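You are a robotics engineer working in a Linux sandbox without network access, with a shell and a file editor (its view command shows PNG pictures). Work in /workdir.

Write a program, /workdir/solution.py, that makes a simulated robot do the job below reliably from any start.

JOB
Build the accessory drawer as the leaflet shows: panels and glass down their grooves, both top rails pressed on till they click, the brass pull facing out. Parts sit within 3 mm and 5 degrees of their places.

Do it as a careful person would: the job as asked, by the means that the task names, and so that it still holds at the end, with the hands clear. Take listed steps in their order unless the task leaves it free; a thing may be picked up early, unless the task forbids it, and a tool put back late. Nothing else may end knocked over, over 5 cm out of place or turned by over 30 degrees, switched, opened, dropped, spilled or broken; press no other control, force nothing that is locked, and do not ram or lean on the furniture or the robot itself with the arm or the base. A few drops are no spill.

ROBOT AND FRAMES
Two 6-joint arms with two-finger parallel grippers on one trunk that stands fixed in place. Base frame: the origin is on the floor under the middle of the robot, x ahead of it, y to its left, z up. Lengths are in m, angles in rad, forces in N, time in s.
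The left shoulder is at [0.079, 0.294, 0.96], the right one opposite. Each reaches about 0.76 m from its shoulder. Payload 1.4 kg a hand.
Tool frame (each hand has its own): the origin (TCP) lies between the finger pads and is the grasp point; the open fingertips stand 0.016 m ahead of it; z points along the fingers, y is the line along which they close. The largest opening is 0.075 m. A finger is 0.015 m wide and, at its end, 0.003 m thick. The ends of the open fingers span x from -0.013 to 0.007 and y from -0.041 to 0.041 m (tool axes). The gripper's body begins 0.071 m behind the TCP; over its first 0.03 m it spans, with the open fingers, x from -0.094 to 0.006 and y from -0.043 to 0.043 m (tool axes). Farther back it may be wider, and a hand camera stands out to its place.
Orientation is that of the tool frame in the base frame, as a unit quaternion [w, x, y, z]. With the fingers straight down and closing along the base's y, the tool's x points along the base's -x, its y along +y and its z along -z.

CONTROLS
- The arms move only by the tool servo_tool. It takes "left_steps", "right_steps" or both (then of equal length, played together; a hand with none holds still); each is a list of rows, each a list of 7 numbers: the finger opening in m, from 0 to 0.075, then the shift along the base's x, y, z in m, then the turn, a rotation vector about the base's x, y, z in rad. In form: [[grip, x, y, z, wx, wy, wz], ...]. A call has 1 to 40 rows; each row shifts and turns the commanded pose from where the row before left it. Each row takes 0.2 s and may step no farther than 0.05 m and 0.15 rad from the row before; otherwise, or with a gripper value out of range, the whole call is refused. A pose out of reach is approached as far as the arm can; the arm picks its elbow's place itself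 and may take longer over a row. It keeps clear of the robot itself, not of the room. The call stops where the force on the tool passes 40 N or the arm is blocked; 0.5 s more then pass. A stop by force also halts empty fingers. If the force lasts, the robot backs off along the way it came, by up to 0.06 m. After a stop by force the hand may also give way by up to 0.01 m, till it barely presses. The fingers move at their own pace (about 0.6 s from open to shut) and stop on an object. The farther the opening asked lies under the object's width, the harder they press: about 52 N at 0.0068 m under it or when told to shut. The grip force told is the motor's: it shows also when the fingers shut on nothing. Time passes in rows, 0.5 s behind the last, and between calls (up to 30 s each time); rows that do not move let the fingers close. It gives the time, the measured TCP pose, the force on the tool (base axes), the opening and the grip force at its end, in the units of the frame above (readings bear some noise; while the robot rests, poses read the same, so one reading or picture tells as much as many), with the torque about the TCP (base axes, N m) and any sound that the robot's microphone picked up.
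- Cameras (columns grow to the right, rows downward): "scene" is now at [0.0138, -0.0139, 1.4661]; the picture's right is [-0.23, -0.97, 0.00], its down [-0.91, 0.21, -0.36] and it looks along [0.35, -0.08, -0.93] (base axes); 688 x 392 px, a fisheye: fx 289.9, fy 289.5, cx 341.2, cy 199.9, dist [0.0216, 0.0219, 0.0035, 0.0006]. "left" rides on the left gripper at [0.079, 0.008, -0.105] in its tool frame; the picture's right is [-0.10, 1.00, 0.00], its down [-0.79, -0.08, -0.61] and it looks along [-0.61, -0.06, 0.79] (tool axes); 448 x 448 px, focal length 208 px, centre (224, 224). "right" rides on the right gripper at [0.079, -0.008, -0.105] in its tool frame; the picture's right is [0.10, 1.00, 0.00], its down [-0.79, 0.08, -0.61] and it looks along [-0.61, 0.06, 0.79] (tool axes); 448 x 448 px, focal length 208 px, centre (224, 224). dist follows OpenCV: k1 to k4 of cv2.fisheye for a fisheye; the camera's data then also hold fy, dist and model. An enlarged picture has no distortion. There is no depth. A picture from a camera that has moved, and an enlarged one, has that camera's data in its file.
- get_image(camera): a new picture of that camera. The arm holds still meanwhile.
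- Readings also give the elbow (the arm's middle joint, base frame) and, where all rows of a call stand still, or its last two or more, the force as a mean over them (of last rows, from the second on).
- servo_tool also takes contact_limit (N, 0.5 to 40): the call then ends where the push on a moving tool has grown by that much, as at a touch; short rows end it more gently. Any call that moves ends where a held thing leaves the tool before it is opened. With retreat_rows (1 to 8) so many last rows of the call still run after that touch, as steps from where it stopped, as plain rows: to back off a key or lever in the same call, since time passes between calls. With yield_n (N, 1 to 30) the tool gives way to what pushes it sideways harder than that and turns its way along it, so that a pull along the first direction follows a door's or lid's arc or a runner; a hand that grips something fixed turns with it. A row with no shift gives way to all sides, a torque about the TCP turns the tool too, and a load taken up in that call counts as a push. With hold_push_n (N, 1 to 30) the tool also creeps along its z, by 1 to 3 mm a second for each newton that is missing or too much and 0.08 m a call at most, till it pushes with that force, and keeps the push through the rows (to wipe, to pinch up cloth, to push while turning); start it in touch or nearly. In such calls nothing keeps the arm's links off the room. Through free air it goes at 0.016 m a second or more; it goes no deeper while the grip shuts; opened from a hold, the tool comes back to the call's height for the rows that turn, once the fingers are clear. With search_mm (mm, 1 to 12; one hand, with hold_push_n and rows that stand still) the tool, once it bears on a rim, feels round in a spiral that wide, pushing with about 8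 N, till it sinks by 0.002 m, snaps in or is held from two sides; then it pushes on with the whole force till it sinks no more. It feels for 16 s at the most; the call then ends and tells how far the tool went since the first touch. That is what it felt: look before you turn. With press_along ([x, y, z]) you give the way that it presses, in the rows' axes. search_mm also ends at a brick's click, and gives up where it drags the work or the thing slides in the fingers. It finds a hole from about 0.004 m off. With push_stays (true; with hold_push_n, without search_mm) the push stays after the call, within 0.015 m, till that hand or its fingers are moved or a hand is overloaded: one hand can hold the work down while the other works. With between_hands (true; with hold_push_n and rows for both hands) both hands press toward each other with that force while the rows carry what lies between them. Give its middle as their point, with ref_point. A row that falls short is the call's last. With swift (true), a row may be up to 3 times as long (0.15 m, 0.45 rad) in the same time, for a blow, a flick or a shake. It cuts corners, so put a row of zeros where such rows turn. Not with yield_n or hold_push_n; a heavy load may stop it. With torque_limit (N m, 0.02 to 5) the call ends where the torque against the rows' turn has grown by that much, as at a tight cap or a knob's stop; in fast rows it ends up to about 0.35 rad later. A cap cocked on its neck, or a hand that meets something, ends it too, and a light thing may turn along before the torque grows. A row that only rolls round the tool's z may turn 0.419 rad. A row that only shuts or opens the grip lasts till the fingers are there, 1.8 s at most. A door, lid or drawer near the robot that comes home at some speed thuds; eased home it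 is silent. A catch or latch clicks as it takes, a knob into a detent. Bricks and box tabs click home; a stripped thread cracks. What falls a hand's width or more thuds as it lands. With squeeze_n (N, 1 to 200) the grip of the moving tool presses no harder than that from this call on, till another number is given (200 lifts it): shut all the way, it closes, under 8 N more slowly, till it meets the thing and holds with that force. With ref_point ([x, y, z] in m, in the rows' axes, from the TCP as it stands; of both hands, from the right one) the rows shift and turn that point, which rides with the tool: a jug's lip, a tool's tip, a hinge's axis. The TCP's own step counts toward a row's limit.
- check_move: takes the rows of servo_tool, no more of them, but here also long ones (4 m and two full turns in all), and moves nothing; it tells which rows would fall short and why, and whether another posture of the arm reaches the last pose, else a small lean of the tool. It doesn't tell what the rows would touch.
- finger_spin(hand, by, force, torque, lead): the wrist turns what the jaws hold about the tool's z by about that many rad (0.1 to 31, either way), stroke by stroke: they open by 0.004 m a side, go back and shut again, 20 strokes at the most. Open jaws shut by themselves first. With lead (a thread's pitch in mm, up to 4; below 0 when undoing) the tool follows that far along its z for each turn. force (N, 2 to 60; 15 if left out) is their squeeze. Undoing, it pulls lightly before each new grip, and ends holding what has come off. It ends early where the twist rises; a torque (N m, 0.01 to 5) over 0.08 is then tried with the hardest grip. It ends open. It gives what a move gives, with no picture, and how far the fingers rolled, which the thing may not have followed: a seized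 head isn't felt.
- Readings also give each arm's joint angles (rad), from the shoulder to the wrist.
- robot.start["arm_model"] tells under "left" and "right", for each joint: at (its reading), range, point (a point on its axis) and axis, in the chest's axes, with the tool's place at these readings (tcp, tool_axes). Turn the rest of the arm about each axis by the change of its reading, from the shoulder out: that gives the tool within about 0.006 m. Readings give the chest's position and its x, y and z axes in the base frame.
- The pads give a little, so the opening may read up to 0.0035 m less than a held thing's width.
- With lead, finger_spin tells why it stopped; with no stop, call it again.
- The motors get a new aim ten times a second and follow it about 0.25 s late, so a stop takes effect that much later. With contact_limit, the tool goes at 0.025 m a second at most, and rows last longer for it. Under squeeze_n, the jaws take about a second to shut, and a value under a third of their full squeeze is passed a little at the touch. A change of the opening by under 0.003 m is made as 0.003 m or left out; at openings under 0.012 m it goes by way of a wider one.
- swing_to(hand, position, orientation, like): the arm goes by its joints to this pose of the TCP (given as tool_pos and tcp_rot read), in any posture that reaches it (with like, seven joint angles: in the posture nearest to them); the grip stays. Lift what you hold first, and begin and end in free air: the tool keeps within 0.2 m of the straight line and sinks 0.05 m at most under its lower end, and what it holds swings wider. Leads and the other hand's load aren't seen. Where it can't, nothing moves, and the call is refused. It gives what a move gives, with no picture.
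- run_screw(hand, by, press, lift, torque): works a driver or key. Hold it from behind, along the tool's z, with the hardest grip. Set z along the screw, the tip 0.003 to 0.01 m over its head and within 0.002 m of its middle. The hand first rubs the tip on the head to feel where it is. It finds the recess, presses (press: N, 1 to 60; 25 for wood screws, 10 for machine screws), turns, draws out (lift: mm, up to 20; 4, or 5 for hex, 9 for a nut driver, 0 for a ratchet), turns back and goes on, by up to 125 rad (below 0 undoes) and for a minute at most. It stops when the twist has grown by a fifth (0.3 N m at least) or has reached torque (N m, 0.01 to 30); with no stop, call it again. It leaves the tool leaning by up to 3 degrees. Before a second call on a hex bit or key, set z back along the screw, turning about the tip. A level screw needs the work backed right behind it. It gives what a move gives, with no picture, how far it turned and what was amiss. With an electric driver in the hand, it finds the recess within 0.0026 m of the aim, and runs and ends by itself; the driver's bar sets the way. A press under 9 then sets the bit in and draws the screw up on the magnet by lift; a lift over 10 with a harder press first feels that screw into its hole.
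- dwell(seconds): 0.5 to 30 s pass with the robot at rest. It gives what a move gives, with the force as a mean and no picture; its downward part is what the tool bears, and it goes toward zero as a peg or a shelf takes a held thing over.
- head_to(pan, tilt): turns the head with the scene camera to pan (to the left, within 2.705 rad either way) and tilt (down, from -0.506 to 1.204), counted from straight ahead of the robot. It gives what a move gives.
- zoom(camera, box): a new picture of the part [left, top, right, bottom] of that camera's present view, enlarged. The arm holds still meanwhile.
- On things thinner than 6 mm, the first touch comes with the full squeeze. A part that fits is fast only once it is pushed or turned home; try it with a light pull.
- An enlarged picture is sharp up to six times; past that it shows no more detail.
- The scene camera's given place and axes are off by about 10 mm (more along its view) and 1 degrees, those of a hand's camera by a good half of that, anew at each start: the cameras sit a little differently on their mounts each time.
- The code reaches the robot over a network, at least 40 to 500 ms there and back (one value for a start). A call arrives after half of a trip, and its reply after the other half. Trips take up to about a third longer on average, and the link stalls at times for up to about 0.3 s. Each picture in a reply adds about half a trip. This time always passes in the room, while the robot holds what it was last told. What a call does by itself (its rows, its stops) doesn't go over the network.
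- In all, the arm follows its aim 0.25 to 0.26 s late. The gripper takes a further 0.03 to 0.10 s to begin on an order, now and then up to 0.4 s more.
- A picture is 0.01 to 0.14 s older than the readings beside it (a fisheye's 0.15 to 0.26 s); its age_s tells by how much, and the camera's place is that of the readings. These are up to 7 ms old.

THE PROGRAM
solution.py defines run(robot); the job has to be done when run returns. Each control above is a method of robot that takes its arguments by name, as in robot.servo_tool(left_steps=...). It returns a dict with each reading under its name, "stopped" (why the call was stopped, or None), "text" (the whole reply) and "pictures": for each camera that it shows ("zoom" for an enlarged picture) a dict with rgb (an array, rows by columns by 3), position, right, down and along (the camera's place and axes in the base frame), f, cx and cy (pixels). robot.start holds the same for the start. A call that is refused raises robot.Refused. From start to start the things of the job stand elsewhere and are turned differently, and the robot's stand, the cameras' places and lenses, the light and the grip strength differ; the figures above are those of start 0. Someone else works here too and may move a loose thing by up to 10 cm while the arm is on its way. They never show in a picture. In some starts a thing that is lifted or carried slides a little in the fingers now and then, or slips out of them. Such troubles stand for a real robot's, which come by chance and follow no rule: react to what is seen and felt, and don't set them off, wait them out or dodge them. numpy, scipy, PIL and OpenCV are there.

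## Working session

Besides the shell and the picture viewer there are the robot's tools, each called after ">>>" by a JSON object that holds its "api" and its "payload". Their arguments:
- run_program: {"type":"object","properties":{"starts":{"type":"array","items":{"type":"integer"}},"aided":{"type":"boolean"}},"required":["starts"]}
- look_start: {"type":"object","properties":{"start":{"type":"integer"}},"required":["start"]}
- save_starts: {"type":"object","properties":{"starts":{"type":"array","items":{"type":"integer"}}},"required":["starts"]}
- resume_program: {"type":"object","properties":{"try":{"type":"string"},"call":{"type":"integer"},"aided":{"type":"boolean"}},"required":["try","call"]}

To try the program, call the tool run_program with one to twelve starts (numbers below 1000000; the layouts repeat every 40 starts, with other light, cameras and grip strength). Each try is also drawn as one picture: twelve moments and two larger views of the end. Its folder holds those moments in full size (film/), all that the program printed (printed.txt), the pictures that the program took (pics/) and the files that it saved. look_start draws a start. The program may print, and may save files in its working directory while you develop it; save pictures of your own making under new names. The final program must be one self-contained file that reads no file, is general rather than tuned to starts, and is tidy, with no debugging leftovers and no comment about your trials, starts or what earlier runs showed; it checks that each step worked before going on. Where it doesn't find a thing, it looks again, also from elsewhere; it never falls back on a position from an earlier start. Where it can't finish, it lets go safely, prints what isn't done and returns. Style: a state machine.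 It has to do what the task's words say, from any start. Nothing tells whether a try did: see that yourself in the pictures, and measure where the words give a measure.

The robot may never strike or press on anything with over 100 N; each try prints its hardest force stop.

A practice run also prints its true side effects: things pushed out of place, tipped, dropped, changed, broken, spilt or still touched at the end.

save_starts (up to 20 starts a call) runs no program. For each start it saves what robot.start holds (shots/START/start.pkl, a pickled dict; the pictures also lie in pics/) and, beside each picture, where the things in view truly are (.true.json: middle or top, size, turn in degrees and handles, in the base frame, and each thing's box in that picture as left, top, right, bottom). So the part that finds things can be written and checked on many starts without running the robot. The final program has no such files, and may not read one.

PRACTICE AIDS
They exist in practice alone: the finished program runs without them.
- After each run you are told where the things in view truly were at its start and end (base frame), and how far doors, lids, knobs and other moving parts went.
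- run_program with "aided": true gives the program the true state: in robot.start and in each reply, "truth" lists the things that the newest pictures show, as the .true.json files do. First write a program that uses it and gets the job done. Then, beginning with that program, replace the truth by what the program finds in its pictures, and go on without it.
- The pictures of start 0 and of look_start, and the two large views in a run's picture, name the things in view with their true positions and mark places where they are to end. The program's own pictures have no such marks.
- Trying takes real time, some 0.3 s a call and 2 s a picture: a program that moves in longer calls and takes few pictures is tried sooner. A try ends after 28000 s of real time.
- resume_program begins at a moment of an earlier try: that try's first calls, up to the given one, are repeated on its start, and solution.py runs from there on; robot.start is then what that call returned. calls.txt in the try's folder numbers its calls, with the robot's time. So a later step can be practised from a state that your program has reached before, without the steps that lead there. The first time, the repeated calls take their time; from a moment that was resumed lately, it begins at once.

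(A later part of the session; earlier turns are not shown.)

```bash
cd /workdir && cat src/d_world.py
```

```text
# ---------------------------------------------------------------- what is known of the scene

HALF_TURN = spot(0, 0, 0, 180)


class Drawer(Body):
    name = 'drawer floor'
    DOUBT = spread([0, 0, 1.5], [5, 5, 0])
    DEPTH = 0.037

    def __init__(self):
        super().__init__(drawer_shape())
        self.failures = []


class Part(Body):
    """A loose part, and the seats in the drawer that it may take.

    DOUBT: how well its pose is known when it is first seen.
    TILTS: yaw, pitch and roll in which it may rest, in degrees.
    RESTS: rolls in which it may be laid down, upright first, each with a cost.
    DEPTH: how far the fingers reach down beside it.
    ENTRY: its height over the seat when the guides begin to take it.
    PLAY: how far off it may be then, lengthwise and across.
    SURE: the share of its edges that must show for it to count as found.
    """
    TURNS = [np.eye(4), HALF_TURN]
    RESTS = [(0, 0)]
    HOLES = ()
    CLICKS = False
    SURE = 0.7
    rack = None

    def __init__(self, name, shape, seats):
        super().__init__(shape)
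        self.name, self.seats = name, seats
        self.ends = shape.half * [[-1, 0, -1], [1, 0, -1]]
        self.found = False
        self.done = False
        self.failures = []

    def offset_from(self, frame):
        """How far the two ends of the part's underside are from where they would be in that pose."""
        return apply(inv(frame) @ self.world, self.ends) - self.ends

    def in_guides(self, frame):
        """Whether the part is on its way down to that pose, or there."""
        offset = self.offset_from(frame)
        return abs(offset[:, :2]).max() < 0.004 and -0.004 < offset[:, 2].max() < self.ENTRY - 0.004

    def guided_doubt(self):
        """How the part may lie in its guides."""
        length, _, height = self.shape.half / MM
        return spread(np.array([0.3 / height, 1.5 / length, 0.3 / length]) / DEG, [0.4, 0.3, 2.5])

    def slide_doubt(self):
        """How the part may have slid between the fingers that hold it."""
        to_own = twist_map(self.local)
        return to_own @ spread([0, 5, 0], [4, 0, 0.3 * self.DEPTH / MM]) @ to_own.T

    def end_boxes(self):
        box = block(-0.03, 0.03, -0.02, 0.02, -0.04, min(2 * self.shape.half[2], 0.075))
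        return [apply(self.world, box + end) for end in self.ends]

    def tilted(self, frame):
        turns = Rotation.from_euler('ZYX', self.TILTS, degrees=True).as_matrix()
        return [pose(rot_z(yaw_of(frame)) @ turn, frame[:3, 3]) for turn in turns]

    def resting(self, roll):
        """The part's pose when it touches a level plane, rolled by so many degrees."""
        frame = pose(rot_x(roll * DEG))
        return raised(frame, -apply(frame, self.shape.hull)[:, 2].min())

    def failures_here(self):
        return [task for task in self.failures if near(task.origin, self.world, 360, 30)]


class Panel(Part):
    DOUBT = spread([2, 0.3, 1.5], [6, 4, 0.5])
    TILTS = [(0, 0, 0), (0, 0, 6), (0, 0, -6)]
    DEPTH, ENTRY, PLAY = 0.03, 0.072, np.array([1.0, 0.8]) * MM
    SURE = 0.6

    def __init__(self, name, shape, seats, rack):
        super().__init__(name, shape, seats)
        self.rack = rack


class Rail(Part):
    DOUBT = spread([12, 3, 2], [5, 5, 5])
    TILTS = [(0, 0, 0), (0, 5, 0), (0, -5, 0), (0, 0, 28), (0, 0, -28)]
    DEPTH, ENTRY, PLAY = 0.011, 0.009, np.array([0.6, 0.6]) * MM
    HOLES = HOLES
    CLICKS = True


class Pull(Part):
    DOUBT = spread([7, 3, 5], [4, 4, 4])
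    TILTS = [(yaw, 0, roll) for yaw in (0, 180) for roll in (4, 16, 32, 90, -90, 180)]
    RESTS = [(16, 0), (38, 2), (-22, 2), (105, 25), (-108, 25)]
    DEPTH, ENTRY, PLAY = 0.012, 0.0144, np.array([1.2, 0.7]) * MM
    TURNS = [np.eye(4)]
    SURE = 0.45


def drawer_parts():
    """The parts in the leaflet's order."""
    level = FLOOR_TOP + PANEL_HALF
    sides = [spot(x, 0, level, 90) for x in (139, -139)]
    rails = [spot(x, 0, POST_TOP + 6, 90) for x in (139, -139)]
    return [Panel('back panel', panel_shape(133), [spot(0, 99, level)], spot(280, 0, PANEL_HALF, 90)),
            Panel('first side panel', panel_shape(93), sides, spot(-215, 30, PANEL_HALF, 90)),
            Panel('second side panel', panel_shape(93), sides, spot(-280, 30, PANEL_HALF, 90)),
            Panel('glass pane', glass_shape(), [spot(0, -99, level)], spot(215, 0, PANEL_HALF, 90)),
            Rail('first top rail', rail_shape(), rails),
            Rail('second top rail', rail_shape(), rails),
            Pull('brass pull', pull_shape(), [spot(0, -105.9, level + PANEL_HALF - 11.4)])]


class World:
    """Takes pictures, and keeps the poses of the hands and of all things up to date."""
    AREA = ((0.16, 0.8), (-0.8, 0.65))

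    def __init__(self, robot):
        self.robot = robot
        self.arms = [Arm(name, robot.start) for name in HANDS]
        self.head = Body()
        self.board = Body(board_shape())
        self.drawer = Drawer()
        self.parts = drawer_parts()
        self.glass = self.parts[3]
        self.table = Body(table_shape())
        self.trunk = Body(trunk_shape())
        self.backdrop = Body(backdrop_shape(), self.board)
        self.clicks = 0

    @property
    def things(self):
        return [self.board, self.drawer] + [part for part in self.parts if part.found]

    @property
    def to_do(self):
        return [part for part in self.parts if not part.done]

    def other(self, arm):
        return self.arms[1 - self.arms.index(arm)]

    def obstacles(self, *apart):
        return [self.table, self.trunk, self.backdrop] + [t for t in self.things if not any(t.rides_on(b) for b in apart)]

    def free_seats(self, part):
        return [seat for seat in part.seats
                if not any(other.done and near(other.local, seat, 360, 10) for other in self.parts)]

    def listen(self, reply):
        self.clicks += any(word in str(reply.get('heard')) for word in ('snap', 'click'))
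        return reply

    def update(self, reading):
        self.listen(reading)
        for arm in self.arms:
            arm.update(reading)

    # pictures

    def zoom(self, name, box):
        return self.listen(self.robot.zoom(camera=name, box=[int(v) for v in box]))['pictures']['zoom']

    def close_view(self, points, arm=None):
        """An enlarged picture of these points, from the head or from a hand."""
        name, camera = (arm.name, arm.camera) if arm else ('scene', self.head)
        lens = self.robot.start['pictures'][name]
        size = np.array(lens['rgb'].shape[1::-1])
        pixels = np.clip(to_pixels(lens, apply(inv(camera.world), points)), 0, size)
        low, high = pixels.min(0), pixels.max(0)
        half = int(np.clip((high - low).max() / 2 + 6, 40, size.min() / 2))
        middle = np.clip((low + high) // 2, half, size - half)
        return View(self.zoom(name, np.r_[middle - half, middle + half]), camera)

    def hand_views(self, arm, thing=None):
        """The hand camera's picture, and an enlarged one if they are meant to show the small pull."""
        views = [View(self.listen(self.robot.get_image(camera=arm.name))['pictures'][arm.name], arm.camera)]
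        if isinstance(thing, Pull):
            views.append(self.close_view(apply(thing.world, 1.8 * thing.shape.box), arm))
        return views

    def overview(self):
        return [View(self.zoom('scene', (x, 100, x + 175, 275)), self.head) for x in (130, 260, 390)]

    # fitting

    def fit(self, views, bodies, unknowns):
        return Fit(views, bodies, unknowns, self.things + [body for arm in self.arms for body in arm.bodies])

    def best_pose(self, body, frames, doubt, views):
        """Fit the body from each of these poses and keep the best, in doubt the first; returns its support."""
        results = []
        for enough in (-np.inf, 0.75):
            for frame in frames:
                body.expect(frame, doubt)
                support = self.fit(views, [body], [body]).search(enough).support()
                merit = support + 0.03 * (not results) - 0.1 * (body.world[2, 2] < 0.5)
                results.append((merit, support, frame, (body.local, body.cov)))
            _, support, frame, state = max(results, key=lambda result: result[0])
            frames = [frame] if support < 0.75 else []
        body.expect(*state)
        return support

    def resting_pose(self, part, frames, doubt, views):
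        """Fit the part, and slide it along the line of sight until it rests on something; returns its support."""
        support = self.best_pose(part, frames, doubt, views)
        if isinstance(part, Pull):
            support = self.best_pose(part, part.world @ Part.TURNS, doubt / 9, views)
        sight = (part.world - views[0].camera.world)[:3, 3]
        steps = np.arange(-15, 15, 0.25)[:, None] * MM * sight / norm(sight)
        gaps = clearance(part.hull + steps[:, None], self.obstacles(part))
        part.local = shift(*steps[(abs(gaps) + 0.15 * norm(steps)).argmin()]) @ part.local
        return support

    def observe(self, views, marks, thing=None, doubts=None):
        """Fit the thing, and the hands that took the pictures, against the marks.

        Each has a narrow doubt, and a wide one for when the narrow one explains little.
        Returns how well the thing shows, and how well the marks show to the camera that sees them worst.
        """
        cameras = [view.camera for view in views]
        arms = [arm for arm in self.arms if arm.camera in cameras]
        unknowns = {arm.hand: (arm.hand.cov, arm.hand.cov + 4 * arm.DRIFT) for arm in arms}
        if self.head in cameras:
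            unknowns[self.drawer] = self.drawer.DOUBT / 30, self.drawer.DOUBT / 4
        if thing:
            unknowns[thing] = doubts
        starts, results = [body.local for body in unknowns], []
        for wide in (0, 1):
            for (body, choice), start in zip(unknowns.items(), starts):
                body.expect(start, choice[wide])
            fit = self.fit(views, marks + [thing] * bool(thing), list(unknowns)).search(0.8 if len(views) > 2 else 0.9)
            shows = (fit.support(thing and [thing]),
                     min(fit.support(marks, [view for view in views if view.camera is camera]) for camera in cameras))
            results.append((fit.support() - 0.04 * wide, shows, [dict(vars(body)) for body in unknowns]))
            if min(shows) > 0.72:
                break
        _, shows, states = max(results, key=lambda result: result[0])
        for body, state in zip(unknowns, states):
            vars(body).update(state)
        for arm in arms:
            arm.learn() if shows[1] > 0.45 else arm.predict()
        return shows

    # finding things

    def calibrate_hand(self, arm):
        """Find how the hand's camera sits on its mount, from the outline of the fingers."""
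        view = View(self.zoom(arm.name, (110, 130, 340, 360)), arm.camera)
        if Fit([view], arm.fingers, [arm.camera], [arm.hand]).search().support() < 0.7:
            arm.camera.expect(arm.camera.prior, arm.camera.prior_cov)
            return False
        arm.camera.loosen(spread(0.02, 0.1))
        return True

    def find_board(self, views):
        """The board lies level, so it also tells how the head camera sits."""
        self.head.expect(told_pose(views[0].lens), spread(1, [8, 8, 14]))
        plan = Plan(views, BOARD_TOP, self.AREA, 6 * MM)
        for place in plan.find((437.5, 167.5), -AMBER, np.arange(-110, -69) * DEG, 3):
            self.head.local = self.head.prior
            self.board.expect(flat_pose(*place), spread([0, 0, 2], [20, 20, 0]))
            if Fit(views, [self.board], [self.head, self.board], []).search().support() > 0.45:
                return True
        return False

    def find_drawer(self, views):
        yaw = yaw_of(self.drawer.world)
        plan = Plan(views, BOARD_TOP + 0.01, self.AREA, 5 * MM)
        frames = [flat_pose(*place) for place in plan.find((150, 110), -DARK, yaw + np.arange(-90, 90, 2) * DEG, 4)]
        return self.best_pose(self.drawer, frames + [self.drawer.world], spread([0, 0, 3], [9, 9, 0]), views) > 0.5

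    def tell_front(self):
        """The glass has the narrower grooves."""
        frame = self.drawer.world
        views = [self.close_view(apply(frame, block(x - 15, x + 15, y - 15, y + 15, 0, PIN_TOP) * MM))
                 for x in (-139, 139) for y in (-99, 99)]
        supports = [self.best_pose(self.drawer, [frame @ turn], self.drawer.DOUBT / 80, views) for turn in Part.TURNS]
        self.drawer.local = frame @ Part.TURNS[np.argmax(supports)]
        return np.ptp(supports) > 0.02

    def guesses(self, part, views):
        """Sets of poses in which the part might rest: as it was or in a seat below that, in its rack, elsewhere."""
        if part.found:
            seats = [self.drawer.world @ seat for seat in self.free_seats(part)]
            yield [part.world] + part.tilted(part.world) + [seat for seat in seats if norm((seat - part.world)[:2, 3]) < 0.015]
        if part.rack is not None:
            yield part.tilted(self.board.world @ part.rack)
        half = part.shape.half
        plan = Plan(views, BOARD_TOP + 2 * half[2], self.AREA, 2.5 * MM)
        known = np.concatenate([thing.blocks for thing in self.things if thing is not part] + [self.backdrop.blocks[1:]])
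        plan.blank(views[0].camera.world[:3, 3], known[1:])
        tint = -DARK if part.shape.tint is None else part.shape.tint
        for place in plan.find(half[:2] / MM, tint, np.arange(0, np.pi, 2 * MM / half[0]), 3, part.HOLES):
            yield part.tilted(flat_pose(*place, BOARD_TOP + half[2]))

    def find_part(self, part, views, arm=None):
        """Look closely at each place where the part might be; places where it was sought in vain count less."""
        part.attach(None)
        best = (-np.inf, None)
        for rank, frames in enumerate(self.guesses(part, views)):
            support = self.resting_pose(part, frames, part.DOUBT, [self.close_view(apply(frames[0], part.shape.box), arm)])
            merit = support - 0.15 * len(part.failures_here()) - 0.04 * rank
            if support > part.SURE and merit > best[0]:
                best = merit, part.local
            if merit > max(part.SURE + 0.1, 0.6):
                break
        part.found = best[1] is not None
        if part.found:
            part.local = best[1]
        return part.found

    def survey(self):
        """Find the board, the drawer and the panels, which together fix the head camera's place."""
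        views = self.overview()
        if not (self.find_board(views) and self.find_drawer(views)):
            return False
        level = [self.drawer] + [part for part in self.to_do if isinstance(part, Panel) and self.find_part(part, views)]
        for thing in level:
            thing.loosen(spread([0, 0, 0.5], [4, 4, 0]))
        self.fit(views, [self.board] + level, [self.head, self.board] + level).refine()
        return self.parts[0].done or self.tell_front()

    def follow_drawer(self, views):
        drawer, last = self.drawer, self.drawer.local
        if self.best_pose(drawer, [last], drawer.DOUBT, views) > 0.8 or self.find_drawer(views):
            return True
        drawer.local = last
        return False

    def refresh(self):
        """Follow what has moved, and search for what is missing; returns whether the drawer is seen."""
        views = self.overview()
        if not self.follow_drawer(views):
            return False
        for part in self.to_do:
            self.find_part(part, views)
        return True

    # looking closely

    def marks(self, apart=None):
        """What stands fast, to place the hands by."""
        fast = [self.board, self.drawer] + [part for part in self.parts if part.done]
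        return [mark for mark in fast if mark is not apart]

    def locate(self, arm):
        """Place the hand by its own picture; returns how well the marks show."""
        return self.observe(self.hand_views(arm), self.marks())[1]

    def glance(self, arm, thing, doubt):
        """Place the hand and the thing by the hand's own picture; returns how well the thing shows."""
        return self.observe(self.hand_views(arm, thing), self.marks(thing), thing, (doubt, doubt))[0]

    def examine(self, arm, thing):
        """A first look from the hand at the thing that it is to take; returns how well that shows."""
        if not isinstance(thing, Pull):
            return self.glance(arm, thing, thing.DOUBT / 2)
        whole, close = self.hand_views(arm, thing)
        self.observe([whole], self.marks())
        return self.resting_pose(thing, [thing.world] + thing.tilted(thing.world), thing.DOUBT, [close])

    def see_load(self, arm):
        """Find how the part lies in the hand; returns how well it and the marks show."""
        part = arm.load
        views = self.hand_views(arm, part) + [self.close_view(np.vstack([part.box, self.drawer.box]))]
        pinched = spread(0.7, 0.6)
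        return self.observe(views, self.marks(), part, [pinched + part.slide_doubt() * k for k in (0.05, 1)])

    def confirm(self, part, arms):
        """Whether the part, seen by all cameras, suits its believed pose better than a reversed or tipped one."""
        believed = part.local
        views = [self.close_view(apply(part.world, 1.8 * part.shape.box), arm) for arm in [None] + arms]
        rolls = [0] if part.parent else [0, 20, -20]
        frames = [believed @ turn @ pose(rot_x(roll * DEG)) for roll, turn in product(rolls, Part.TURNS)]
        self.best_pose(part, frames, part.DOUBT / 9, views)
        return near(believed, part.local, 6, 3)

    def compare(self, task, watcher, doubt=None):
        """Place the part against its goal, from the head and from a watching hand.

        Without a doubt given, the part is taken to be in its guides. Returns how well all shows.
        """
        part, holder = task.thing, task.thing.parent
        wide = spread(1, 3) + (part.slide_doubt() if holder else 0)
        if doubt is None:
            lifted = to_twist(inv(task.over_goal(0)) @ part.world) * [0, 1, 0, 0, 0, 1]
            part.parent, part.local, doubt = task.base, task.goal @ from_twist(lifted), part.guided_doubt()
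        boxes, marks, views = part.end_boxes(), [task.base], []
        if isinstance(part, Pull):
            boxes, marks = [np.vstack(boxes)] + self.glass.end_boxes(), [task.base, self.glass]
            views = [self.close_view(boxes[0], task.arm)]
            task.arm.loosen(spread(0.3, np.sqrt(doubt[5, 5]) / MM))
        views += [self.close_view(np.vstack(boxes))] + [self.close_view(box, watcher) for box in boxes]
        shows = self.observe(views, marks, part, (doubt, wide))
        part.attach(holder)
        return min(shows)
```

```bash
cd /workdir && cat src/f_plan.py
```

```text
# ---------------------------------------------------------------- planning

def pinches():
    """Tool poses with the fingertips at the origin, and a cost for how they lean."""
    return [(spot(0, 0, 6 * abs(np.sin(lean * DEG)), flip) @ pose(tool_turn(0, lean * DEG)) @ spot(0, 0, -16),
             (lean / 25) ** 2) for lean, flip in product(range(-28, 50, 7), (0, 180))]


class Grasps:
    """Tool poses in a thing's frame: as the fingers come to it, and once they have shut on it."""
    SPAN = {Panel: 60, Rail: 90, Pull: 15}
    STYLES = {  # height of the fingertips in mm, roll and skew against the part in degrees, cost
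        Panel: [(6, 0, 0, 0)],
        Rail: [(-4.2, 0, 0, 0), (-1, 0, 0, 3), (2.3, 0, 0, 10), (-4.2, 0, 25, 6), (-4.2, 0, -25, 6)],
        Pull: [(-2.5, 0, 0, 0), (-1, 0, 0, 0.5), (-1, -5, 0, 2), (1, -5, 0, 5)]}

    def __init__(self, rows, gape):
        self.take, self.hold, self.width, self.cost = map(np.array, zip(*rows))
        self.opening = self.width + gape

    def like(self, frame, task):
        """Which grasps, on a thing in this pose, turn the hand much as in that transfer."""
        return ((frame @ self.take) * (task.origin @ task.take))[:, :3, :3].sum((1, 2)) > 1 + 2 * np.cos(18 * DEG)

    @classmethod
    def of_part(cls, part):
        span, rows = cls.SPAN[type(part)], []
        for tool, cost in pinches():
            for along, (tips, roll, skew, extra) in product(range(-span, span + 1, 15), cls.STYLES[type(part)]):
                rows.append((spot(along, 0, tips, skew) @ pose(rot_x(roll * DEG)) @ tool, spot(along, 0, tips) @ tool,
                             2 * part.shape.half[1], cost + extra + (along / min(35, 0.7 * span)) ** 2))
        for roll, heading in product(range(0, 360, 6), (90, -90) * isinstance(part, Pull)):
            endwise = pose(rot_x(roll * DEG) @ tool_turn(heading * DEG, 0)) @ spot(0, 0, -12)
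            rows.append((endwise, endwise, 2 * part.shape.half[0], 8))
        return cls(rows, 0.024 if isinstance(part, Panel) else 0.015)

    @classmethod
    def of_drawer(cls, with_back):
        places = [(spot(x, y, 60, yaw), 0.022) for x in (-139, 139) for y in (-99, 99) for yaw in (0, 90)]
        places += [(spot(x, 99, 60), 0.008) for x in (-70, 0, 70)] * with_back
        return cls([(place @ tool, place @ tool, width, cost) for place, width in places for tool, cost in pinches()], 0.02)


class Transfer:
    """One hand takes a thing with one grasp to a goal on the drawer or on the board."""

    def __init__(self, thing, arm, grasps, index, base, goal, entry=0.0):
        self.thing, self.arm, self.index, self.base, self.goal, self.entry = thing, arm, index, base, goal, entry
        self.origin = thing.world
        self.take, self.hold = grasps.take[index], grasps.hold[index]
        self.width, self.opening = grasps.width[index], grasps.opening[index]

    def over_thing(self, height):
        return raised(self.thing.world @ self.take, height)

    def over_goal(self, height):
        return raised(self.base.world @ self.goal, height)

    def turn_back(self, board):
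        """Make the part's rack, or the place that it came from, the goal."""
        self.base, self.goal, self.entry = board, self.thing.rack, RACK_TOP * MM
        if self.goal is None:
            self.goal, self.entry = inv(board.world) @ self.origin, 0.0

    @property
    def gripped(self):
        return max(self.width - 3.5 * MM, self.width / 4) < self.arm.opening < self.width + 1.5 * MM


class Planner:
    """Chooses hands, grasps and places from what the arms can reach."""
    EXTRA_MOVE, HOPELESS = 5.0, 60.0
    WALLS = Shape([block(-150, 150, -110, 110, 0, POST_TOP + 12)])

    def __init__(self, world):
        self.world = world
        self.grasps = {part: Grasps.of_part(part) for part in world.parts}
        self.picks = {}

    def crowding(self, arm, tools, openings, obstacles):
        """A cost that grows as the gripper nears the obstacles."""
        cost = np.zeros(len(tools))
        for opening in np.unique(openings):
            hull, same = arm.hull(opening), openings == opening
            free = clearance(apply(tools[same], hull), obstacles, 0.08 * np.maximum(-hull[:, 2] - 0.01, 0), 0.02)
            tips = np.vstack([hull[hull[:, 2] > 0] + np.array([x, y, 0]) * MM for x in (-5, 5) for y in (-3, 3)])
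            tight = clearance(apply(tools[same], tips), obstacles, 0, 0.01) < -2 * MM
            cramped = (0.03 - clearance(apply(tools[same], hull), [self.world.trunk], 0, 0.03)) / 0.005
            cost[same] = np.where(free > -0.5 * MM, 2.0 * tight + cramped ** 2 + np.maximum(1.5 - free / MM, 0), np.inf)
        return cost

    def access_costs(self, part, arm, frame, holds, *apart):
        """Cost of having the hand at each of these grasps while the part rests in this pose."""
        grasps, tools = self.grasps[part], frame @ holds
        cost = arm.strain(tools) + np.minimum(arm.strain(raised(tools, 0.04)), 30) / 2
        usable = np.isfinite(cost)
        others = self.world.obstacles(part, *apart)
        cost[usable] += self.crowding(arm, tools[usable], grasps.opening[usable], others + [Body(part.shape, None, frame)])
        cost[usable] += self.crowding(arm, tools[usable], grasps.width[usable], others)
        return cost

    def pick_costs(self, part, arm, *apart):
        """Cost of taking the part where it lies, with each grasp; grasps that failed there cost more."""
        if (part, arm, apart) not in self.picks:
            grasps = self.grasps[part]
            access = self.access_costs(part, arm, part.world, grasps.take, *apart) if part.found else 0
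            failed = sum(grasps.like(part.world, task) for task in part.failures_here() if task.arm is arm)
            self.picks[part, arm, apart] = grasps.cost + access + 3 * failed ** 2
        return self.picks[part, arm, apart]

    def least_pick(self, part, *apart):
        return min(self.pick_costs(part, arm, *apart).min(initial=self.HOPELESS) for arm in self.world.arms)

    def hindered(self, part, drawers):
        """For each pose of the drawer, whether its walls would be in the way of all good grasps on the part."""
        grasps, drawer = self.grasps[part], self.world.drawer
        limit = self.least_pick(part, drawer) + self.EXTRA_MOVE
        hands = np.array([apply(part.world @ grasps.take[k], arm.hull(grasps.opening[k])[::5]) for arm in self.world.arms
                          for k in np.flatnonzero(self.pick_costs(part, arm, drawer) < limit)] or [part.hull])
        walls = [[Body(self.WALLS, None, frame)] for frame in drawers]
        return np.array([clearance(part.hull, wall, 0, 0.1) < 0.09 and clearance(hands, wall).max() < 0.008 for wall in walls])

    def teeters(self, part):
        """Whether the part hangs over the board's edge, from where it may topple."""
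        board = self.world.board
        return isinstance(part, Pull) and (abs(inv(board.world) @ part.world)[:2, 3] > board.shape.half[:2]).any()

    def seat_costs(self, part, arm, seat, drawers):
        """Cost of each grasp for setting the part into this seat, for each pose of the drawer."""
        world, grasps = self.world, self.grasps[part]
        around = [Body(world.drawer.shape), Body(part.shape, None, seat)]
        if isinstance(part, Pull):
            around += [Body(other.shape, None, place) for other in world.parts[:-1] for place in other.seats]
        usable = np.isfinite(self.crowding(arm, seat @ grasps.hold, grasps.opening, around))
        tools = drawers[:, None] @ (seat @ grasps.hold[usable])
        cost = np.full((len(drawers), len(usable)), np.inf)
        cost[:, usable] = arm.strain(tools) + arm.strain(raised(tools, part.ENTRY + 0.016))
        return cost + 2 * np.maximum(grasps.cost - 3, 0)

    def effort(self, part, seat, drawers):
        """Least cost of seating the part, at once or after a change of grasp, for each pose of the drawer."""
        best = np.full(len(drawers), self.HOPELESS)
        for arm, turn in product(self.world.arms, part.TURNS):
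            picks = self.pick_costs(part, arm, self.world.drawer)
            if np.isfinite(picks).any():
                seats = self.seat_costs(part, arm, seat @ turn, drawers)
                best = np.minimum(best, (picks + seats).min(1))
                if not isinstance(part, Panel):
                    best = np.minimum(best, picks.min() + self.EXTRA_MOVE + (self.grasps[part].cost + seats).min(1))
        return best

    def shared_efforts(self, part, drawers):
        """For each free seat that the part may take, the effort for it and for its twin."""
        seats = self.world.free_seats(part)
        twins = [other for other in self.world.to_do if other.seats is part.seats and other is not part]
        return np.array([self.effort(part, seat, drawers) + sum(self.effort(twin, rest, drawers) for twin in twins)
                         for seat, rest in zip(seats, seats[::-1])])

    def to_seat(self, part, seats):
        """The cheapest transfer of the part to one of these seats, after its cost."""
        drawer, best = self.world.drawer, (np.inf, None)
        for arm, seat in product(self.world.arms, seats):
            cost = self.pick_costs(part, arm) + self.seat_costs(part, arm, seat, drawer.world[None])[0]
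            if cost.min() < best[0]:
                best = cost.min(), Transfer(part, arm, self.grasps[part], cost.argmin(), drawer, seat, part.ENTRY)
        return best

    def free_places(self, part):
        """Level poses on the board at which the part would lie clear of everything."""
        world, half = self.world, part.shape.half
        places = np.array([spot(side * x, y, 0, yaw) for side in (-1, 1) for x in range(230, 420, 30)
                           for y in range(-135, 136, 30) for yaw in range(0, 360, 30)])
        length, width = half[:2] / MM + [12, 22]
        outline = points_along([((-length, y, 4), (length, y, 4)) for y in np.linspace(-width, width, 13)], 5)[0]
        spots = abs(apply(places, outline))
        places = places[(spots[..., 0].min(1) > 0.195) & (spots.max(1) < [0.45, 0.18, 1]).all(1)]
        return places[clearance(apply(world.board.world @ places, outline), world.obstacles(part)) > 0]

    def to_board(self, part, seats, drawer):
        """The best transfer to a free place from which the part is easy to seat, after its cost."""
        world, grasps, best = self.world, self.grasps[part], (np.inf, None)
        places = self.free_places(part)
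        uprights = world.board.world @ places @ part.resting(part.RESTS[0][0])
        for arm in world.arms:
            later = grasps.cost + np.min([self.seat_costs(part, arm, seat @ turn, drawer[None])[0]
                                          for seat, turn in product(seats, part.TURNS)], 0).clip(0, 20)
            onward = (later + arm.strain(uprights[:, None] @ grasps.hold)).min(1) + norm((uprights - part.world)[:, :3, 3])
            for roll, extra in part.RESTS[:3] if part.world[2, 2] > -0.5 else part.RESTS:
                picks, goals = self.pick_costs(part, arm) + extra + self.EXTRA_MOVE, places @ part.resting(roll)
                rough = onward + (picks + arm.strain((world.board.world @ goals)[:, None] @ grasps.hold)).min(1)
                for k in np.argsort(rough)[:min(8, np.isfinite(rough).sum())]:
                    now = picks + self.access_costs(part, arm, world.board.world @ goals[k], grasps.hold)
                    cost = now.min() + (later + self.access_costs(part, arm, uprights[k], grasps.hold)).min()
                    if cost < best[0]:
                        best = cost, Transfer(part, arm, grasps, now.argmin(), world.board, goals[k])
        return best

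    def drawer_paths(self):
        """Ways to slide the drawer between the racks and to turn it there, in the board's frame."""
        start = inv(self.world.board.world) @ self.world.drawer.world
        for y, way in product((25, 0, -25, -50), (1, -1)):
            middle = spot(0, y, 0, yaw_of(start) / DEG)
            shares = np.linspace(0, 1, int(norm((middle - start)[:3, 3]) / 0.015) + 2)
            yield np.array([between(start, middle, share) for share in shares]
                           + [middle @ spot(0, 0, 0, way * turn) for turn in range(6, 181, 6)])

    def best_drawer_path(self):
        """The path after which the rest of the job is easiest, and the loose parts in its way."""
        world, best = self.world, (np.inf, None, [])
        paths = list(self.drawer_paths())
        firsts = {id(part.seats): part for part in world.to_do[::-1]}.values()
        efforts = sum(self.shared_efforts(part, world.board.world @ np.concatenate(paths)).min(0) for part in firsts)
        outline = Shape([block(-158, 158, -118, 118, 4, 5)]).hull
        loose = [part for part in world.to_do if part.found and not isinstance(part, Panel)]
        for path, effort in zip(paths, np.split(efforts, np.cumsum([len(path) for path in paths]))):
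            spots, steps = apply(world.board.world @ path, outline), np.arange(len(path))
            free = clearance(spots, world.obstacles(world.drawer, *loose))
            blocked = np.cumsum(free < min(free[0], 0)) > 0
            met = [(np.cumsum(clearance(spots, [part]) < 0.005) * steps > 0)
                   | self.hindered(part, world.board.world @ path) | self.teeters(part) for part in loose]
            clearing = sum(hit * (self.EXTRA_MOVE + self.least_pick(part) - self.least_pick(part, world.drawer))
                           for part, hit in zip(loose, met))
            cost = np.where(blocked, np.inf, effort + clearing + self.EXTRA_MOVE * (steps > 0) + 0.15 * steps)
            end = cost.argmin()
            if cost[end] < best[0]:
                best = cost[end], path[:end + 1], [part for part, hit in zip(loose, met) if hit[end]]
        return best[1:]

    def drag_along(self, path):
        """The transfer that takes the drawer farthest along the path."""
        world, options = self.world, []
        grasps = Grasps.of_drawer(world.parts[0].done)
        for arm in world.arms:
            tools = (world.board.world @ path)[:, None] @ grasps.hold
            strain = np.maximum.accumulate(arm.strain(tools) + arm.strain(raised(tools, 0.05)) / 2)
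            usable = np.flatnonzero(strain[1] < 6)
            usable = usable[np.isfinite(self.crowding(arm, tools[0, usable], grasps.opening[usable], world.obstacles()))]
            failed = sum((grasps.like(world.drawer.world, task) for task in world.drawer.failures), 0 * grasps.cost)
            for k in usable:
                free = clearance(apply(tools[:, k], arm.hull(grasps.opening[k])), world.obstacles(world.drawer))
                count = np.cumprod((strain[:, k] < 6) & (free > min(0.012, free[0] - MM))).sum()
                if count > 1:
                    cost = grasps.cost[k] + 3 * failed[k] ** 2 + strain[count - 1, k] - count + self.EXTRA_MOVE * (count < len(path))
                    options.append((cost, Transfer(world.drawer, arm, grasps, k, world.board, path[:count])))
        return min(options, key=lambda option: option[0])[1] if options else None

    def next_transfer(self):
        """What to move next, or None if there is no way."""
        world, self.picks = self.world, {}
        part, drawer = world.to_do[0], world.drawer.world
        for seat, turn in product(world.free_seats(part), part.TURNS):
            if part.in_guides(drawer @ seat @ turn):
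                return self.to_seat(part, [seat @ turn])[1]
        efforts = self.shared_efforts(part, drawer[None])[:, 0]
        if part is world.parts[0] or max(efforts.min(), self.least_pick(part)) > 2 * self.EXTRA_MOVE:
            path, in_the_way = self.best_drawer_path()
            if in_the_way:
                transfer = self.to_board(in_the_way[0], in_the_way[0].seats, world.board.world @ path[-1])[1]
            else:
                transfer = self.drag_along(path) if len(path) > 1 else None
            if transfer:
                return transfer
        seat = world.free_seats(part)[efforts.argmin()]
        options = [self.to_seat(part, seat @ part.TURNS)]
        if options[0][0] > self.EXTRA_MOVE and not isinstance(part, Panel):
            options.append(self.to_board(part, [seat], drawer))
        return min(options, key=lambda option: option[0])[1]

    def lookouts(self, transfer):
        """Poses from which the free hand sees the part's ends meet their guides, the best first."""
        world, worker, part = self.world, transfer.arm, transfer.thing
        arm, head = world.other(worker), world.head.world[:3, 3]
        frames = [transfer.over_goal(height) for height in (transfer.entry, 0, transfer.entry + 0.05)]
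        busy = [worker.posed(worker.within_reach(frame @ transfer.hold)) for frame in frames]
        ends = apply(frames[0], part.ends)

        def sight(eye, bodies):
            rays = (ends - eye) / norm(ends - eye)[:, None]
            seen = ~ray_hits(eye, ends, np.concatenate([body.planes for body in bodies]), 1.0, -0.008)
            return seen[:, None, None] * (np.eye(3) - rays[:, :, None] * rays[:, None])

        options = []
        for heading, dip, distance, aside, roll in product(range(0, 360, 15), (12, 22, 32, 42, 52),
                                                           (0.25, 0.3, 0.37, 0.45, 0.55), (0, 20, -20), (0, 60, -60)):
            way = tool_turn(heading * DEG, (90 - dip) * DEG)[:, 2]
            turn = rot(roll * DEG * way) @ tool_turn((heading + aside) * DEG, (75 - dip) * DEG)
            eye = ends.mean(0) - distance * way
            tool = pose(turn, eye - turn @ arm.camera.local[:3, 3])
            strain, seen = arm.strain(tool), apply(inv(tool @ arm.camera.local), ends)
            if strain < 3 and (abs(seen[:, :2]) < 0.9 * seen[:, 2:]).all():
                bodies = arm.posed(arm.solve(tool))
                sights = sight(head, busy[0] + bodies) + sight(eye, busy[0] + bodies[2:4]) * 0.5 / distance + 0.05 * np.eye(3)
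                broadside = abs(frames[0][:2, 1] @ rot_z(heading * DEG)[:2, 0])
                blur = np.sqrt(np.trace(inv(sights), axis1=1, axis2=2)).sum()
                awkward = 0.1 * strain + (distance < 0.3) + 0.5 * bool(aside) + bool(roll)
                options.append((blur + 1.5 * abs(broadside - 0.8) + awkward, tool, bodies))
        others = sum(busy, worker.bodies) + [Body(part.shape, None, frame) for frame in frames] + world.obstacles()
        cramped = []
        for _, tool, bodies in sorted(options, key=lambda option: option[0]):
            free = clearance(np.vstack([body.hull for body in bodies[:4] + bodies[5:]]), others)
            if free > 0.045:
                yield tool
            elif free > 0.03:
                cramped.append(tool)
        yield from cramped
```

```bash
cd /workdir && cat src/g_job.py src/e_move.py
```

```text
# ---------------------------------------------------------------- the state machine

class Job:
    """Each state is a method that returns the next state, or None at the end."""
    STEADY = spread(0.4, 0.8)
    ARRIVED = spread(0.8, 3)
    PATIENCE = 8

    def __init__(self, robot):
        self.robot = robot
        self.world = World(robot)
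        self.mover = Mover(self.world)
        self.planner = Planner(self.world)
        self.task = self.watcher = self.offset = None
        self.troubles = self.misses = 0
        self.head_angles = cycle([(0, 1.06), (-0.15, 1.0), (0.1, 1.1)])

    def run(self):
        state = self.wake
        while state is not None:
            try:
                state = state()
            except (Trouble, self.robot.Refused) as trouble:
                print('%s: %s' % (state.__name__, trouble))
                self.troubles += 1
                state = self.recover if self.troubles < 2 * self.PATIENCE else None
        left = [part.name for part in self.world.to_do]
        print('Not done: %s.' % ', '.join(left) if left else 'The drawer is built.')

    # looking and deciding

    def wake(self):
        for arm in self.world.arms:
            calibrated = self.world.calibrate_hand(arm)
            self.mover.park(arm)
            if not calibrated:
                self.world.calibrate_hand(arm)
        return self.survey

    def survey(self):
        for pan, tilt in islice(self.head_angles, 3):
            self.world.update(self.robot.head_to(pan=pan, tilt=tilt))
            if self.world.survey():
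                return self.look_round
        print('The work board and the drawer floor were not found.')
        return None

    def look_round(self):
        for arm in sorted(self.world.arms, key=lambda arm: arm is not self.watcher):
            self.mover.park(arm)
        self.task = None
        if self.troubles >= self.PATIENCE or not self.world.to_do:
            return None
        if not self.world.refresh():
            self.troubles += 1
            return self.survey
        return self.plan if self.world.to_do[0].found else self.search

    def search(self):
        """Look over the table with the hands' cameras for a part that the head does not see."""
        world, part = self.world, self.world.to_do[0]
        for arm in world.arms:
            for y, heading in ((0.5, 30), (0.25, 0), (0.0, -30)):
                turn = tool_turn(arm.side * heading * DEG + 0.5 * np.sin(2 * self.troubles), -10 * DEG)
                self.mover.travel(arm, pose(turn, (0.47, arm.side * y, BOARD_TOP + 0.17)))
                views = world.hand_views(arm)
                world.observe(views, world.marks())
                if world.find_part(part, views, arm):
                    return self.plan
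            self.mover.park(arm)
        raise Trouble('the %s is not to be seen' % part.name)

    def plan(self):
        self.task = self.planner.next_transfer()
        if self.task is None:
            raise Trouble('no hand can bring the %s to its place' % self.world.to_do[0].name)
        return self.approach

    # taking hold

    def approach(self):
        task, arm, thing = self.task, self.task.arm, self.task.thing
        self.mover.park(self.world.other(arm))
        arm.grip = task.opening
        self.mover.travel(arm, task.over_thing(thing.DEPTH + 0.04))
        if self.world.examine(arm, thing) < 0.45:
            raise Trouble('the %s is not where it was seen' % thing.name)
        if near(task.origin, thing.world, 8 + 4 * min(self.troubles, 2), 12):
            return self.descend
        self.troubles += 0.5
        return self.plan

    def descend(self):
        task, arm, thing = self.task, self.task.arm, self.task.thing
        for height in (thing.DEPTH + 0.012, 0.001, 0, 0):
            self.mover.straight(arm, task.over_thing(height))
            if self.world.glance(arm, thing, thing.DOUBT / 16) < 0.35 and height > thing.DEPTH:
                raise Trouble('the %s has moved' % thing.name)
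            if near(task.over_thing(0), arm.hand.world, 3, (1 if height else 2.5) + 120 * thing.DEPTH):
                return self.grasp
        if not near(task.over_thing(0), arm.hand.world, 5, 6.5):
            raise Trouble('the fingers do not get round the %s' % thing.name)
        self.mover.relax(arm)
        return self.grasp

    def grasp(self):
        task, arm, thing = self.task, self.task.arm, self.task.thing
        self.mover.set_grip(arm, 0)
        if not task.gripped:
            raise Trouble('the fingers did not shut squarely on the %s' % thing.name)
        if thing is self.world.drawer:
            return self.drag
        begun = task.entry and thing.in_guides(task.over_goal(0))
        slip = to_twist(inv(arm.hand.world) @ task.over_thing(0)) * [0, 1, 0, 1, 0, 1]
        thing.parent, thing.local, arm.load = arm.hand, from_twist(slip) @ inv(task.hold), thing
        return self.watch if begun else self.lift

    def drag(self):
        """Slide the drawer along its path, correcting each step by where it has got to."""
        world, arm, drawer = self.world, self.task.arm, self.world.drawer
        for step, frame in enumerate(world.board.world @ np.r_[self.task.goal[1:], self.task.goal[-1:]]):
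            before = arm.hand.world
            self.mover.straight(arm, frame @ inv(drawer.world) @ before, 0.04)
            turn = yaw_of(arm.hand.world @ inv(before))
            drawer.local = flat_pose(*arm.hand.world[:2, 3], turn) @ inv(flat_pose(*before[:2, 3], 0)) @ drawer.local
            if step % 2 == 1:
                world.best_pose(drawer, [drawer.local], drawer.DOUBT, [world.close_view(drawer.box)])
            if not near(arm.aim, arm.tool, 25, 70):
                raise Trouble('the drawer does not follow the hand')
        return self.release

    def check_load(self):
        part_shows, marks_show = self.world.see_load(self.task.arm)
        if not self.task.gripped or part_shows < 0.3:
            raise Trouble('the %s does not show in the hand' % self.task.thing.name)
        if marks_show < 0.45:
            raise Trouble('the drawer is not where it was seen')

    def lift(self):
        self.mover.lift_clear(self.task.arm)
        self.check_load()
        return self.carry

    # setting down

    def move_over_goal(self, height, speed=0.04):
        self.mover.straight(self.task.arm, self.task.over_goal(height) @ inv(self.task.thing.local), speed)

    def measure(self, doubt=None):
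        """Find how far the part's ends are from the goal."""
        task, part = self.task, self.task.thing
        if self.world.compare(task, self.watcher, doubt) < 0.55:
            self.world.locate(self.watcher)
            if self.world.compare(task, self.watcher, self.ARRIVED) < 0.45:
                raise Trouble('the %s or its place is not where it should be' % part.name)
        self.offset = part.offset_from(task.over_goal(0))

    def carry(self):
        task = self.task
        self.mover.travel(task.arm, task.over_goal(task.entry + 0.032) @ inv(task.thing.local))
        self.check_load()
        return self.watch if task.entry else self.lay_down

    def lay_down(self):
        for height in (0.008, 0.0):
            self.move_over_goal(height)
        return self.release

    def watch(self):
        """Bring the free hand's camera to where it sees the part go in."""
        self.watcher, free = self.task.arm, self.world.other(self.task.arm)
        free.grip = 0.075
        for tool in self.planner.lookouts(self.task):
            if self.mover.can_travel(free, tool):
                self.watcher = free
                self.mover.travel(free, tool)
                self.world.locate(free)
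                break
        self.world.clicks = self.misses = 0
        return self.tell_way_round if isinstance(self.task.thing, Pull) else self.align

    def tell_way_round(self):
        task, part = self.task, self.task.thing
        self.measure(self.ARRIVED)
        believed = part.local
        self.world.confirm(part, [task.arm, self.watcher])
        if near(believed, part.local, 90, 10):
            return self.align
        task.origin = task.origin @ HALF_TURN
        self.troubles += 1
        return self.put_back

    def align(self):
        task, part = self.task, self.task.thing
        for attempt in range(12):
            self.measure(self.STEADY if attempt else self.ARRIVED)
            gaps = self.offset[:, 2] - task.entry
            if part.in_guides(task.over_goal(0)):
                return self.lower
            roll = to_twist(inv(task.over_goal(0)) @ part.world)[0]
            error = max((abs(self.offset[:, :2]) / part.PLAY).max(), np.ptp(gaps) / (1.5 * MM), abs(roll) / DEG)
            if error < 1 + attempt / 8 and gaps.max() < 0.008:
                return self.enter
            self.move_over_goal(task.entry + (0.0045 if error < 4 else 0.009))
        raise Trouble('the %s cannot be held over its place' % part.name)

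    def enter(self):
        task = self.task
        for _ in range(2):
            heights = self.offset[:, 2]
            self.mover.rise(task.arm, task.entry - 0.009 - heights.mean(), 0.03)
            self.measure(2 * self.STEADY)
            if task.thing.in_guides(task.over_goal(0)):
                return self.lower
            if self.offset[:, 2].max() > task.entry - 0.0012:
                break
        self.misses += 1
        if self.misses > 5:
            raise Trouble('the %s does not go in' % task.thing.name)
        self.mover.relax(task.arm)
        self.mover.rise(task.arm, task.entry + 0.008 - self.offset[:, 2].min())
        return self.align

    def lower(self):
        clicks = self.task.thing.CLICKS
        for _ in range(3):
            if self.offset[:, 2].max() < (0.003 if clicks else 0.0012):
                break
            self.mover.rise(self.task.arm, -self.offset[:, 2].mean() - 0.004, 0.04)
            self.measure()
        return self.press if clicks else self.release

    def press(self):
        for force in (14, 22, 30):
            if not self.world.clicks:
                self.mover.press(self.task.arm, force)
        return self.release

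    def release(self):
        self.mover.let_go(self.task.arm, self.task.opening)
        return self.check if self.task.base is self.world.drawer else self.look_round

    def check(self):
        part = self.task.thing
        self.measure()
        if (abs(self.offset) > np.array([2.8, 2, 2]) * MM).any():
            raise Trouble('the %s does not sit in its place' % part.name)
        if isinstance(part, Pull) and not self.world.confirm(part, [self.task.arm, self.watcher]):
            raise Trouble('the %s sits askew or the wrong way round' % part.name)
        if part.CLICKS and not self.world.clicks and self.offset[:, 2].mean() > 0.7 * MM:
            raise Trouble('the %s has not clicked home' % part.name)
        part.parent, part.local, part.done = self.world.drawer, self.task.goal, True
        self.troubles = 0
        return self.look_round

    # when something went wrong

    def recover(self):
        task = self.task
        if task and task.arm.load:
            self.mover.set_grip(task.arm, 0)
            if task.arm.opening > task.width / 4:
                return self.regain if self.troubles < self.PATIENCE else self.put_back
        if task and task not in task.thing.failures:
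            task.thing.failures.append(task)
        if task and (task.arm.load or not task.arm.parked):
            self.mover.let_go(task.arm, max(task.opening, task.arm.opening + 0.01 * (task.arm.grip == 0)))
        return self.look_round

    def regain(self):
        """With the part still in the hand: get clear, look again, and go on or take it back."""
        task, arm = self.task, self.task.arm
        self.mover.park(self.world.other(arm))
        self.mover.relax(arm)
        if clearance(arm.load.hull, self.world.obstacles(arm.hand)) < 0.015:
            self.mover.lift_clear(arm)
        self.world.follow_drawer(self.world.overview())
        self.check_load()
        if self.troubles > 2 or np.isinf(arm.strain(task.over_goal(task.entry) @ inv(arm.load.local))):
            task.turn_back(self.world.board)
        return self.carry

    def put_back(self):
        """Set the part down where it came from."""
        task = self.task
        task.turn_back(self.world.board)
        self.mover.park(self.world.other(task.arm))
        self.mover.travel(task.arm, task.over_goal(0.04) @ inv(task.thing.local))
        return self.lay_down


def run(robot):
    Job(robot).run()
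# ---------------------------------------------------------------- moving

class Trouble(Exception):
    """A step did not go as expected."""


class Mover:
    """Moves one arm at a time, to poses that are meant truly and not as read."""

    def __init__(self, world):
        self.world = world

    def send(self, arm, rows, **options):
        for first in range(0, len(rows), 40):
            batch = rows[first:first + 40]
            reply = self.world.robot.servo_tool(**{arm.name + '_steps': batch}, **options)
            self.world.update(reply)
            for row in batch:
                arm.aim = pose(rot(row[4:]) @ arm.aim[:3, :3], arm.aim[:3, 3] + row[1:4])
            if reply['stopped']:
                arm.aim = arm.tool
                raise Trouble('the %s arm was stopped: %s' % (arm.name, reply['stopped']))

    def stand(self, arm, count, **options):
        self.send(arm, [[float(arm.grip), 0, 0, 0, 0, 0, 0]] * count, **options)

    def set_grip(self, arm, opening):
        arm.grip = min(opening, 0.075)
        self.stand(arm, 2)

    def straight(self, arm, tool, speed=0.06):
        self.send(arm, rows_through([arm.tool, arm.tool_at(arm.within_reach(tool))], arm.grip, speed))

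    def rise(self, arm, height, speed=0.06):
        self.straight(arm, raised(arm.hand.world, height), speed)

    def lift_clear(self, arm):
        """Raise the load straight out of whatever stands around it."""
        heights = np.arange(0.035, 0.12, 0.02)
        free = clearance(arm.load.hull + heights[:, None, None] * [0, 0, 1], self.world.obstacles(arm.hand))
        self.rise(arm, heights[np.minimum(free, 0.008).argmax()])

    def let_go(self, arm, opening):
        """Open the fingers and draw them up."""
        self.relax(arm)
        if arm.load:
            arm.load.attach(None)
        arm.load = None
        self.set_grip(arm, opening)
        above = raised(arm.hand.world, 0.055)
        self.straight(arm, above)
        if not near(above, arm.hand.world, 10, 12):
            self.straight(arm, above)
        arm.aim = arm.tool

    def relax(self, arm):
        """Take back what the soft arm was told beyond what it touches."""
        if not near(arm.aim, arm.tool, 1, 2):
            self.send(arm, rows_through([arm.aim, arm.tool], arm.grip, 0.06))

    def press(self, arm, force):
        """Push straight down with this force, and ease off again."""
        self.stand(arm, 8, hold_push_n=force, press_along=[0, 0, -1])
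        self.stand(arm, 12, hold_push_n=1, press_along=[0, 0, -1])
        arm.aim = arm.tool

    def sweep(self, arm, stops):
        """Readings along a path that is straight in the joints between these stops."""
        return [arm.tool_at(a + (b - a) * share) for a, b in chain(stops)
                for share in np.linspace(0, 1, int(abs(b - a).max() / 0.04) + 2)]

    def lifted(self, arm, angles, height):
        """Stops on the way straight up from these joint angles, until the tool is at this height."""
        tool = arm.tool_at(angles)
        rises = np.arange(height - tool[2, 3], 0, -0.04)[::-1]
        return [angles] + [arm.nearest_angles(raised(tool, rise)) for rise in rises]

    def route(self, arm, angles):
        """Rows that lead to these joint angles over whatever lies between, or None."""
        points = arm.hull(max(arm.opening, arm.grip))
        if arm.load:
            points = np.vstack([points, apply(arm.load.local, arm.load.shape.hull)])
        obstacles = self.world.obstacles(arm.hand) + self.world.other(arm).bodies
        best = (-np.inf, None)
        for height in BOARD_TOP + np.array([0, 0.08, 0.12, 0.15, 0.18, 0.21, 0.24, 0.28, 0.32]):
            path = self.sweep(arm, self.lifted(arm, arm.angles, height) + self.lifted(arm, angles, height)[::-1])
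            truly = np.array([tool @ arm.correction(tool) for tool in path])
            spots = apply(truly, points)
            free = clearance(spots, obstacles)
            wanted = np.min([free[end] + 0.2 * norm((spots - spots[end])[..., :2]).max(1) for end in (0, -1)], 0)
            spare = (free - np.minimum(wanted - 0.004, 0.025)).min()
            if spare > best[0] and free.min() > min(0.004, free[0], free[-1]) - 0.003:
                best = spare, path
            if best[0] >= 0:
                break
        return best[1] and rows_through([arm.tool] + best[1][1:], arm.grip, 0.15 if arm.load else 0.2)

    def can_travel(self, arm, tool):
        """Whether there is a way to this pose on which the robot does not meet itself."""
        rows = self.route(arm, arm.within_reach(tool))
        return rows and 'would meet' not in self.world.robot.check_move(**{arm.name + '_steps': rows[:40]})['text']

    def travel_to(self, arm, angles):
        rows = self.route(arm, angles)
        if not rows:
            raise Trouble('the %s arm has no free way' % arm.name)
        self.send(arm, rows)
        arm.aim = arm.tool

    def travel(self, arm, tool):
        self.travel_to(arm, arm.within_reach(tool))

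    def park(self, arm):
        if not arm.parked:
            self.travel_to(arm, arm.rest_angles)
```

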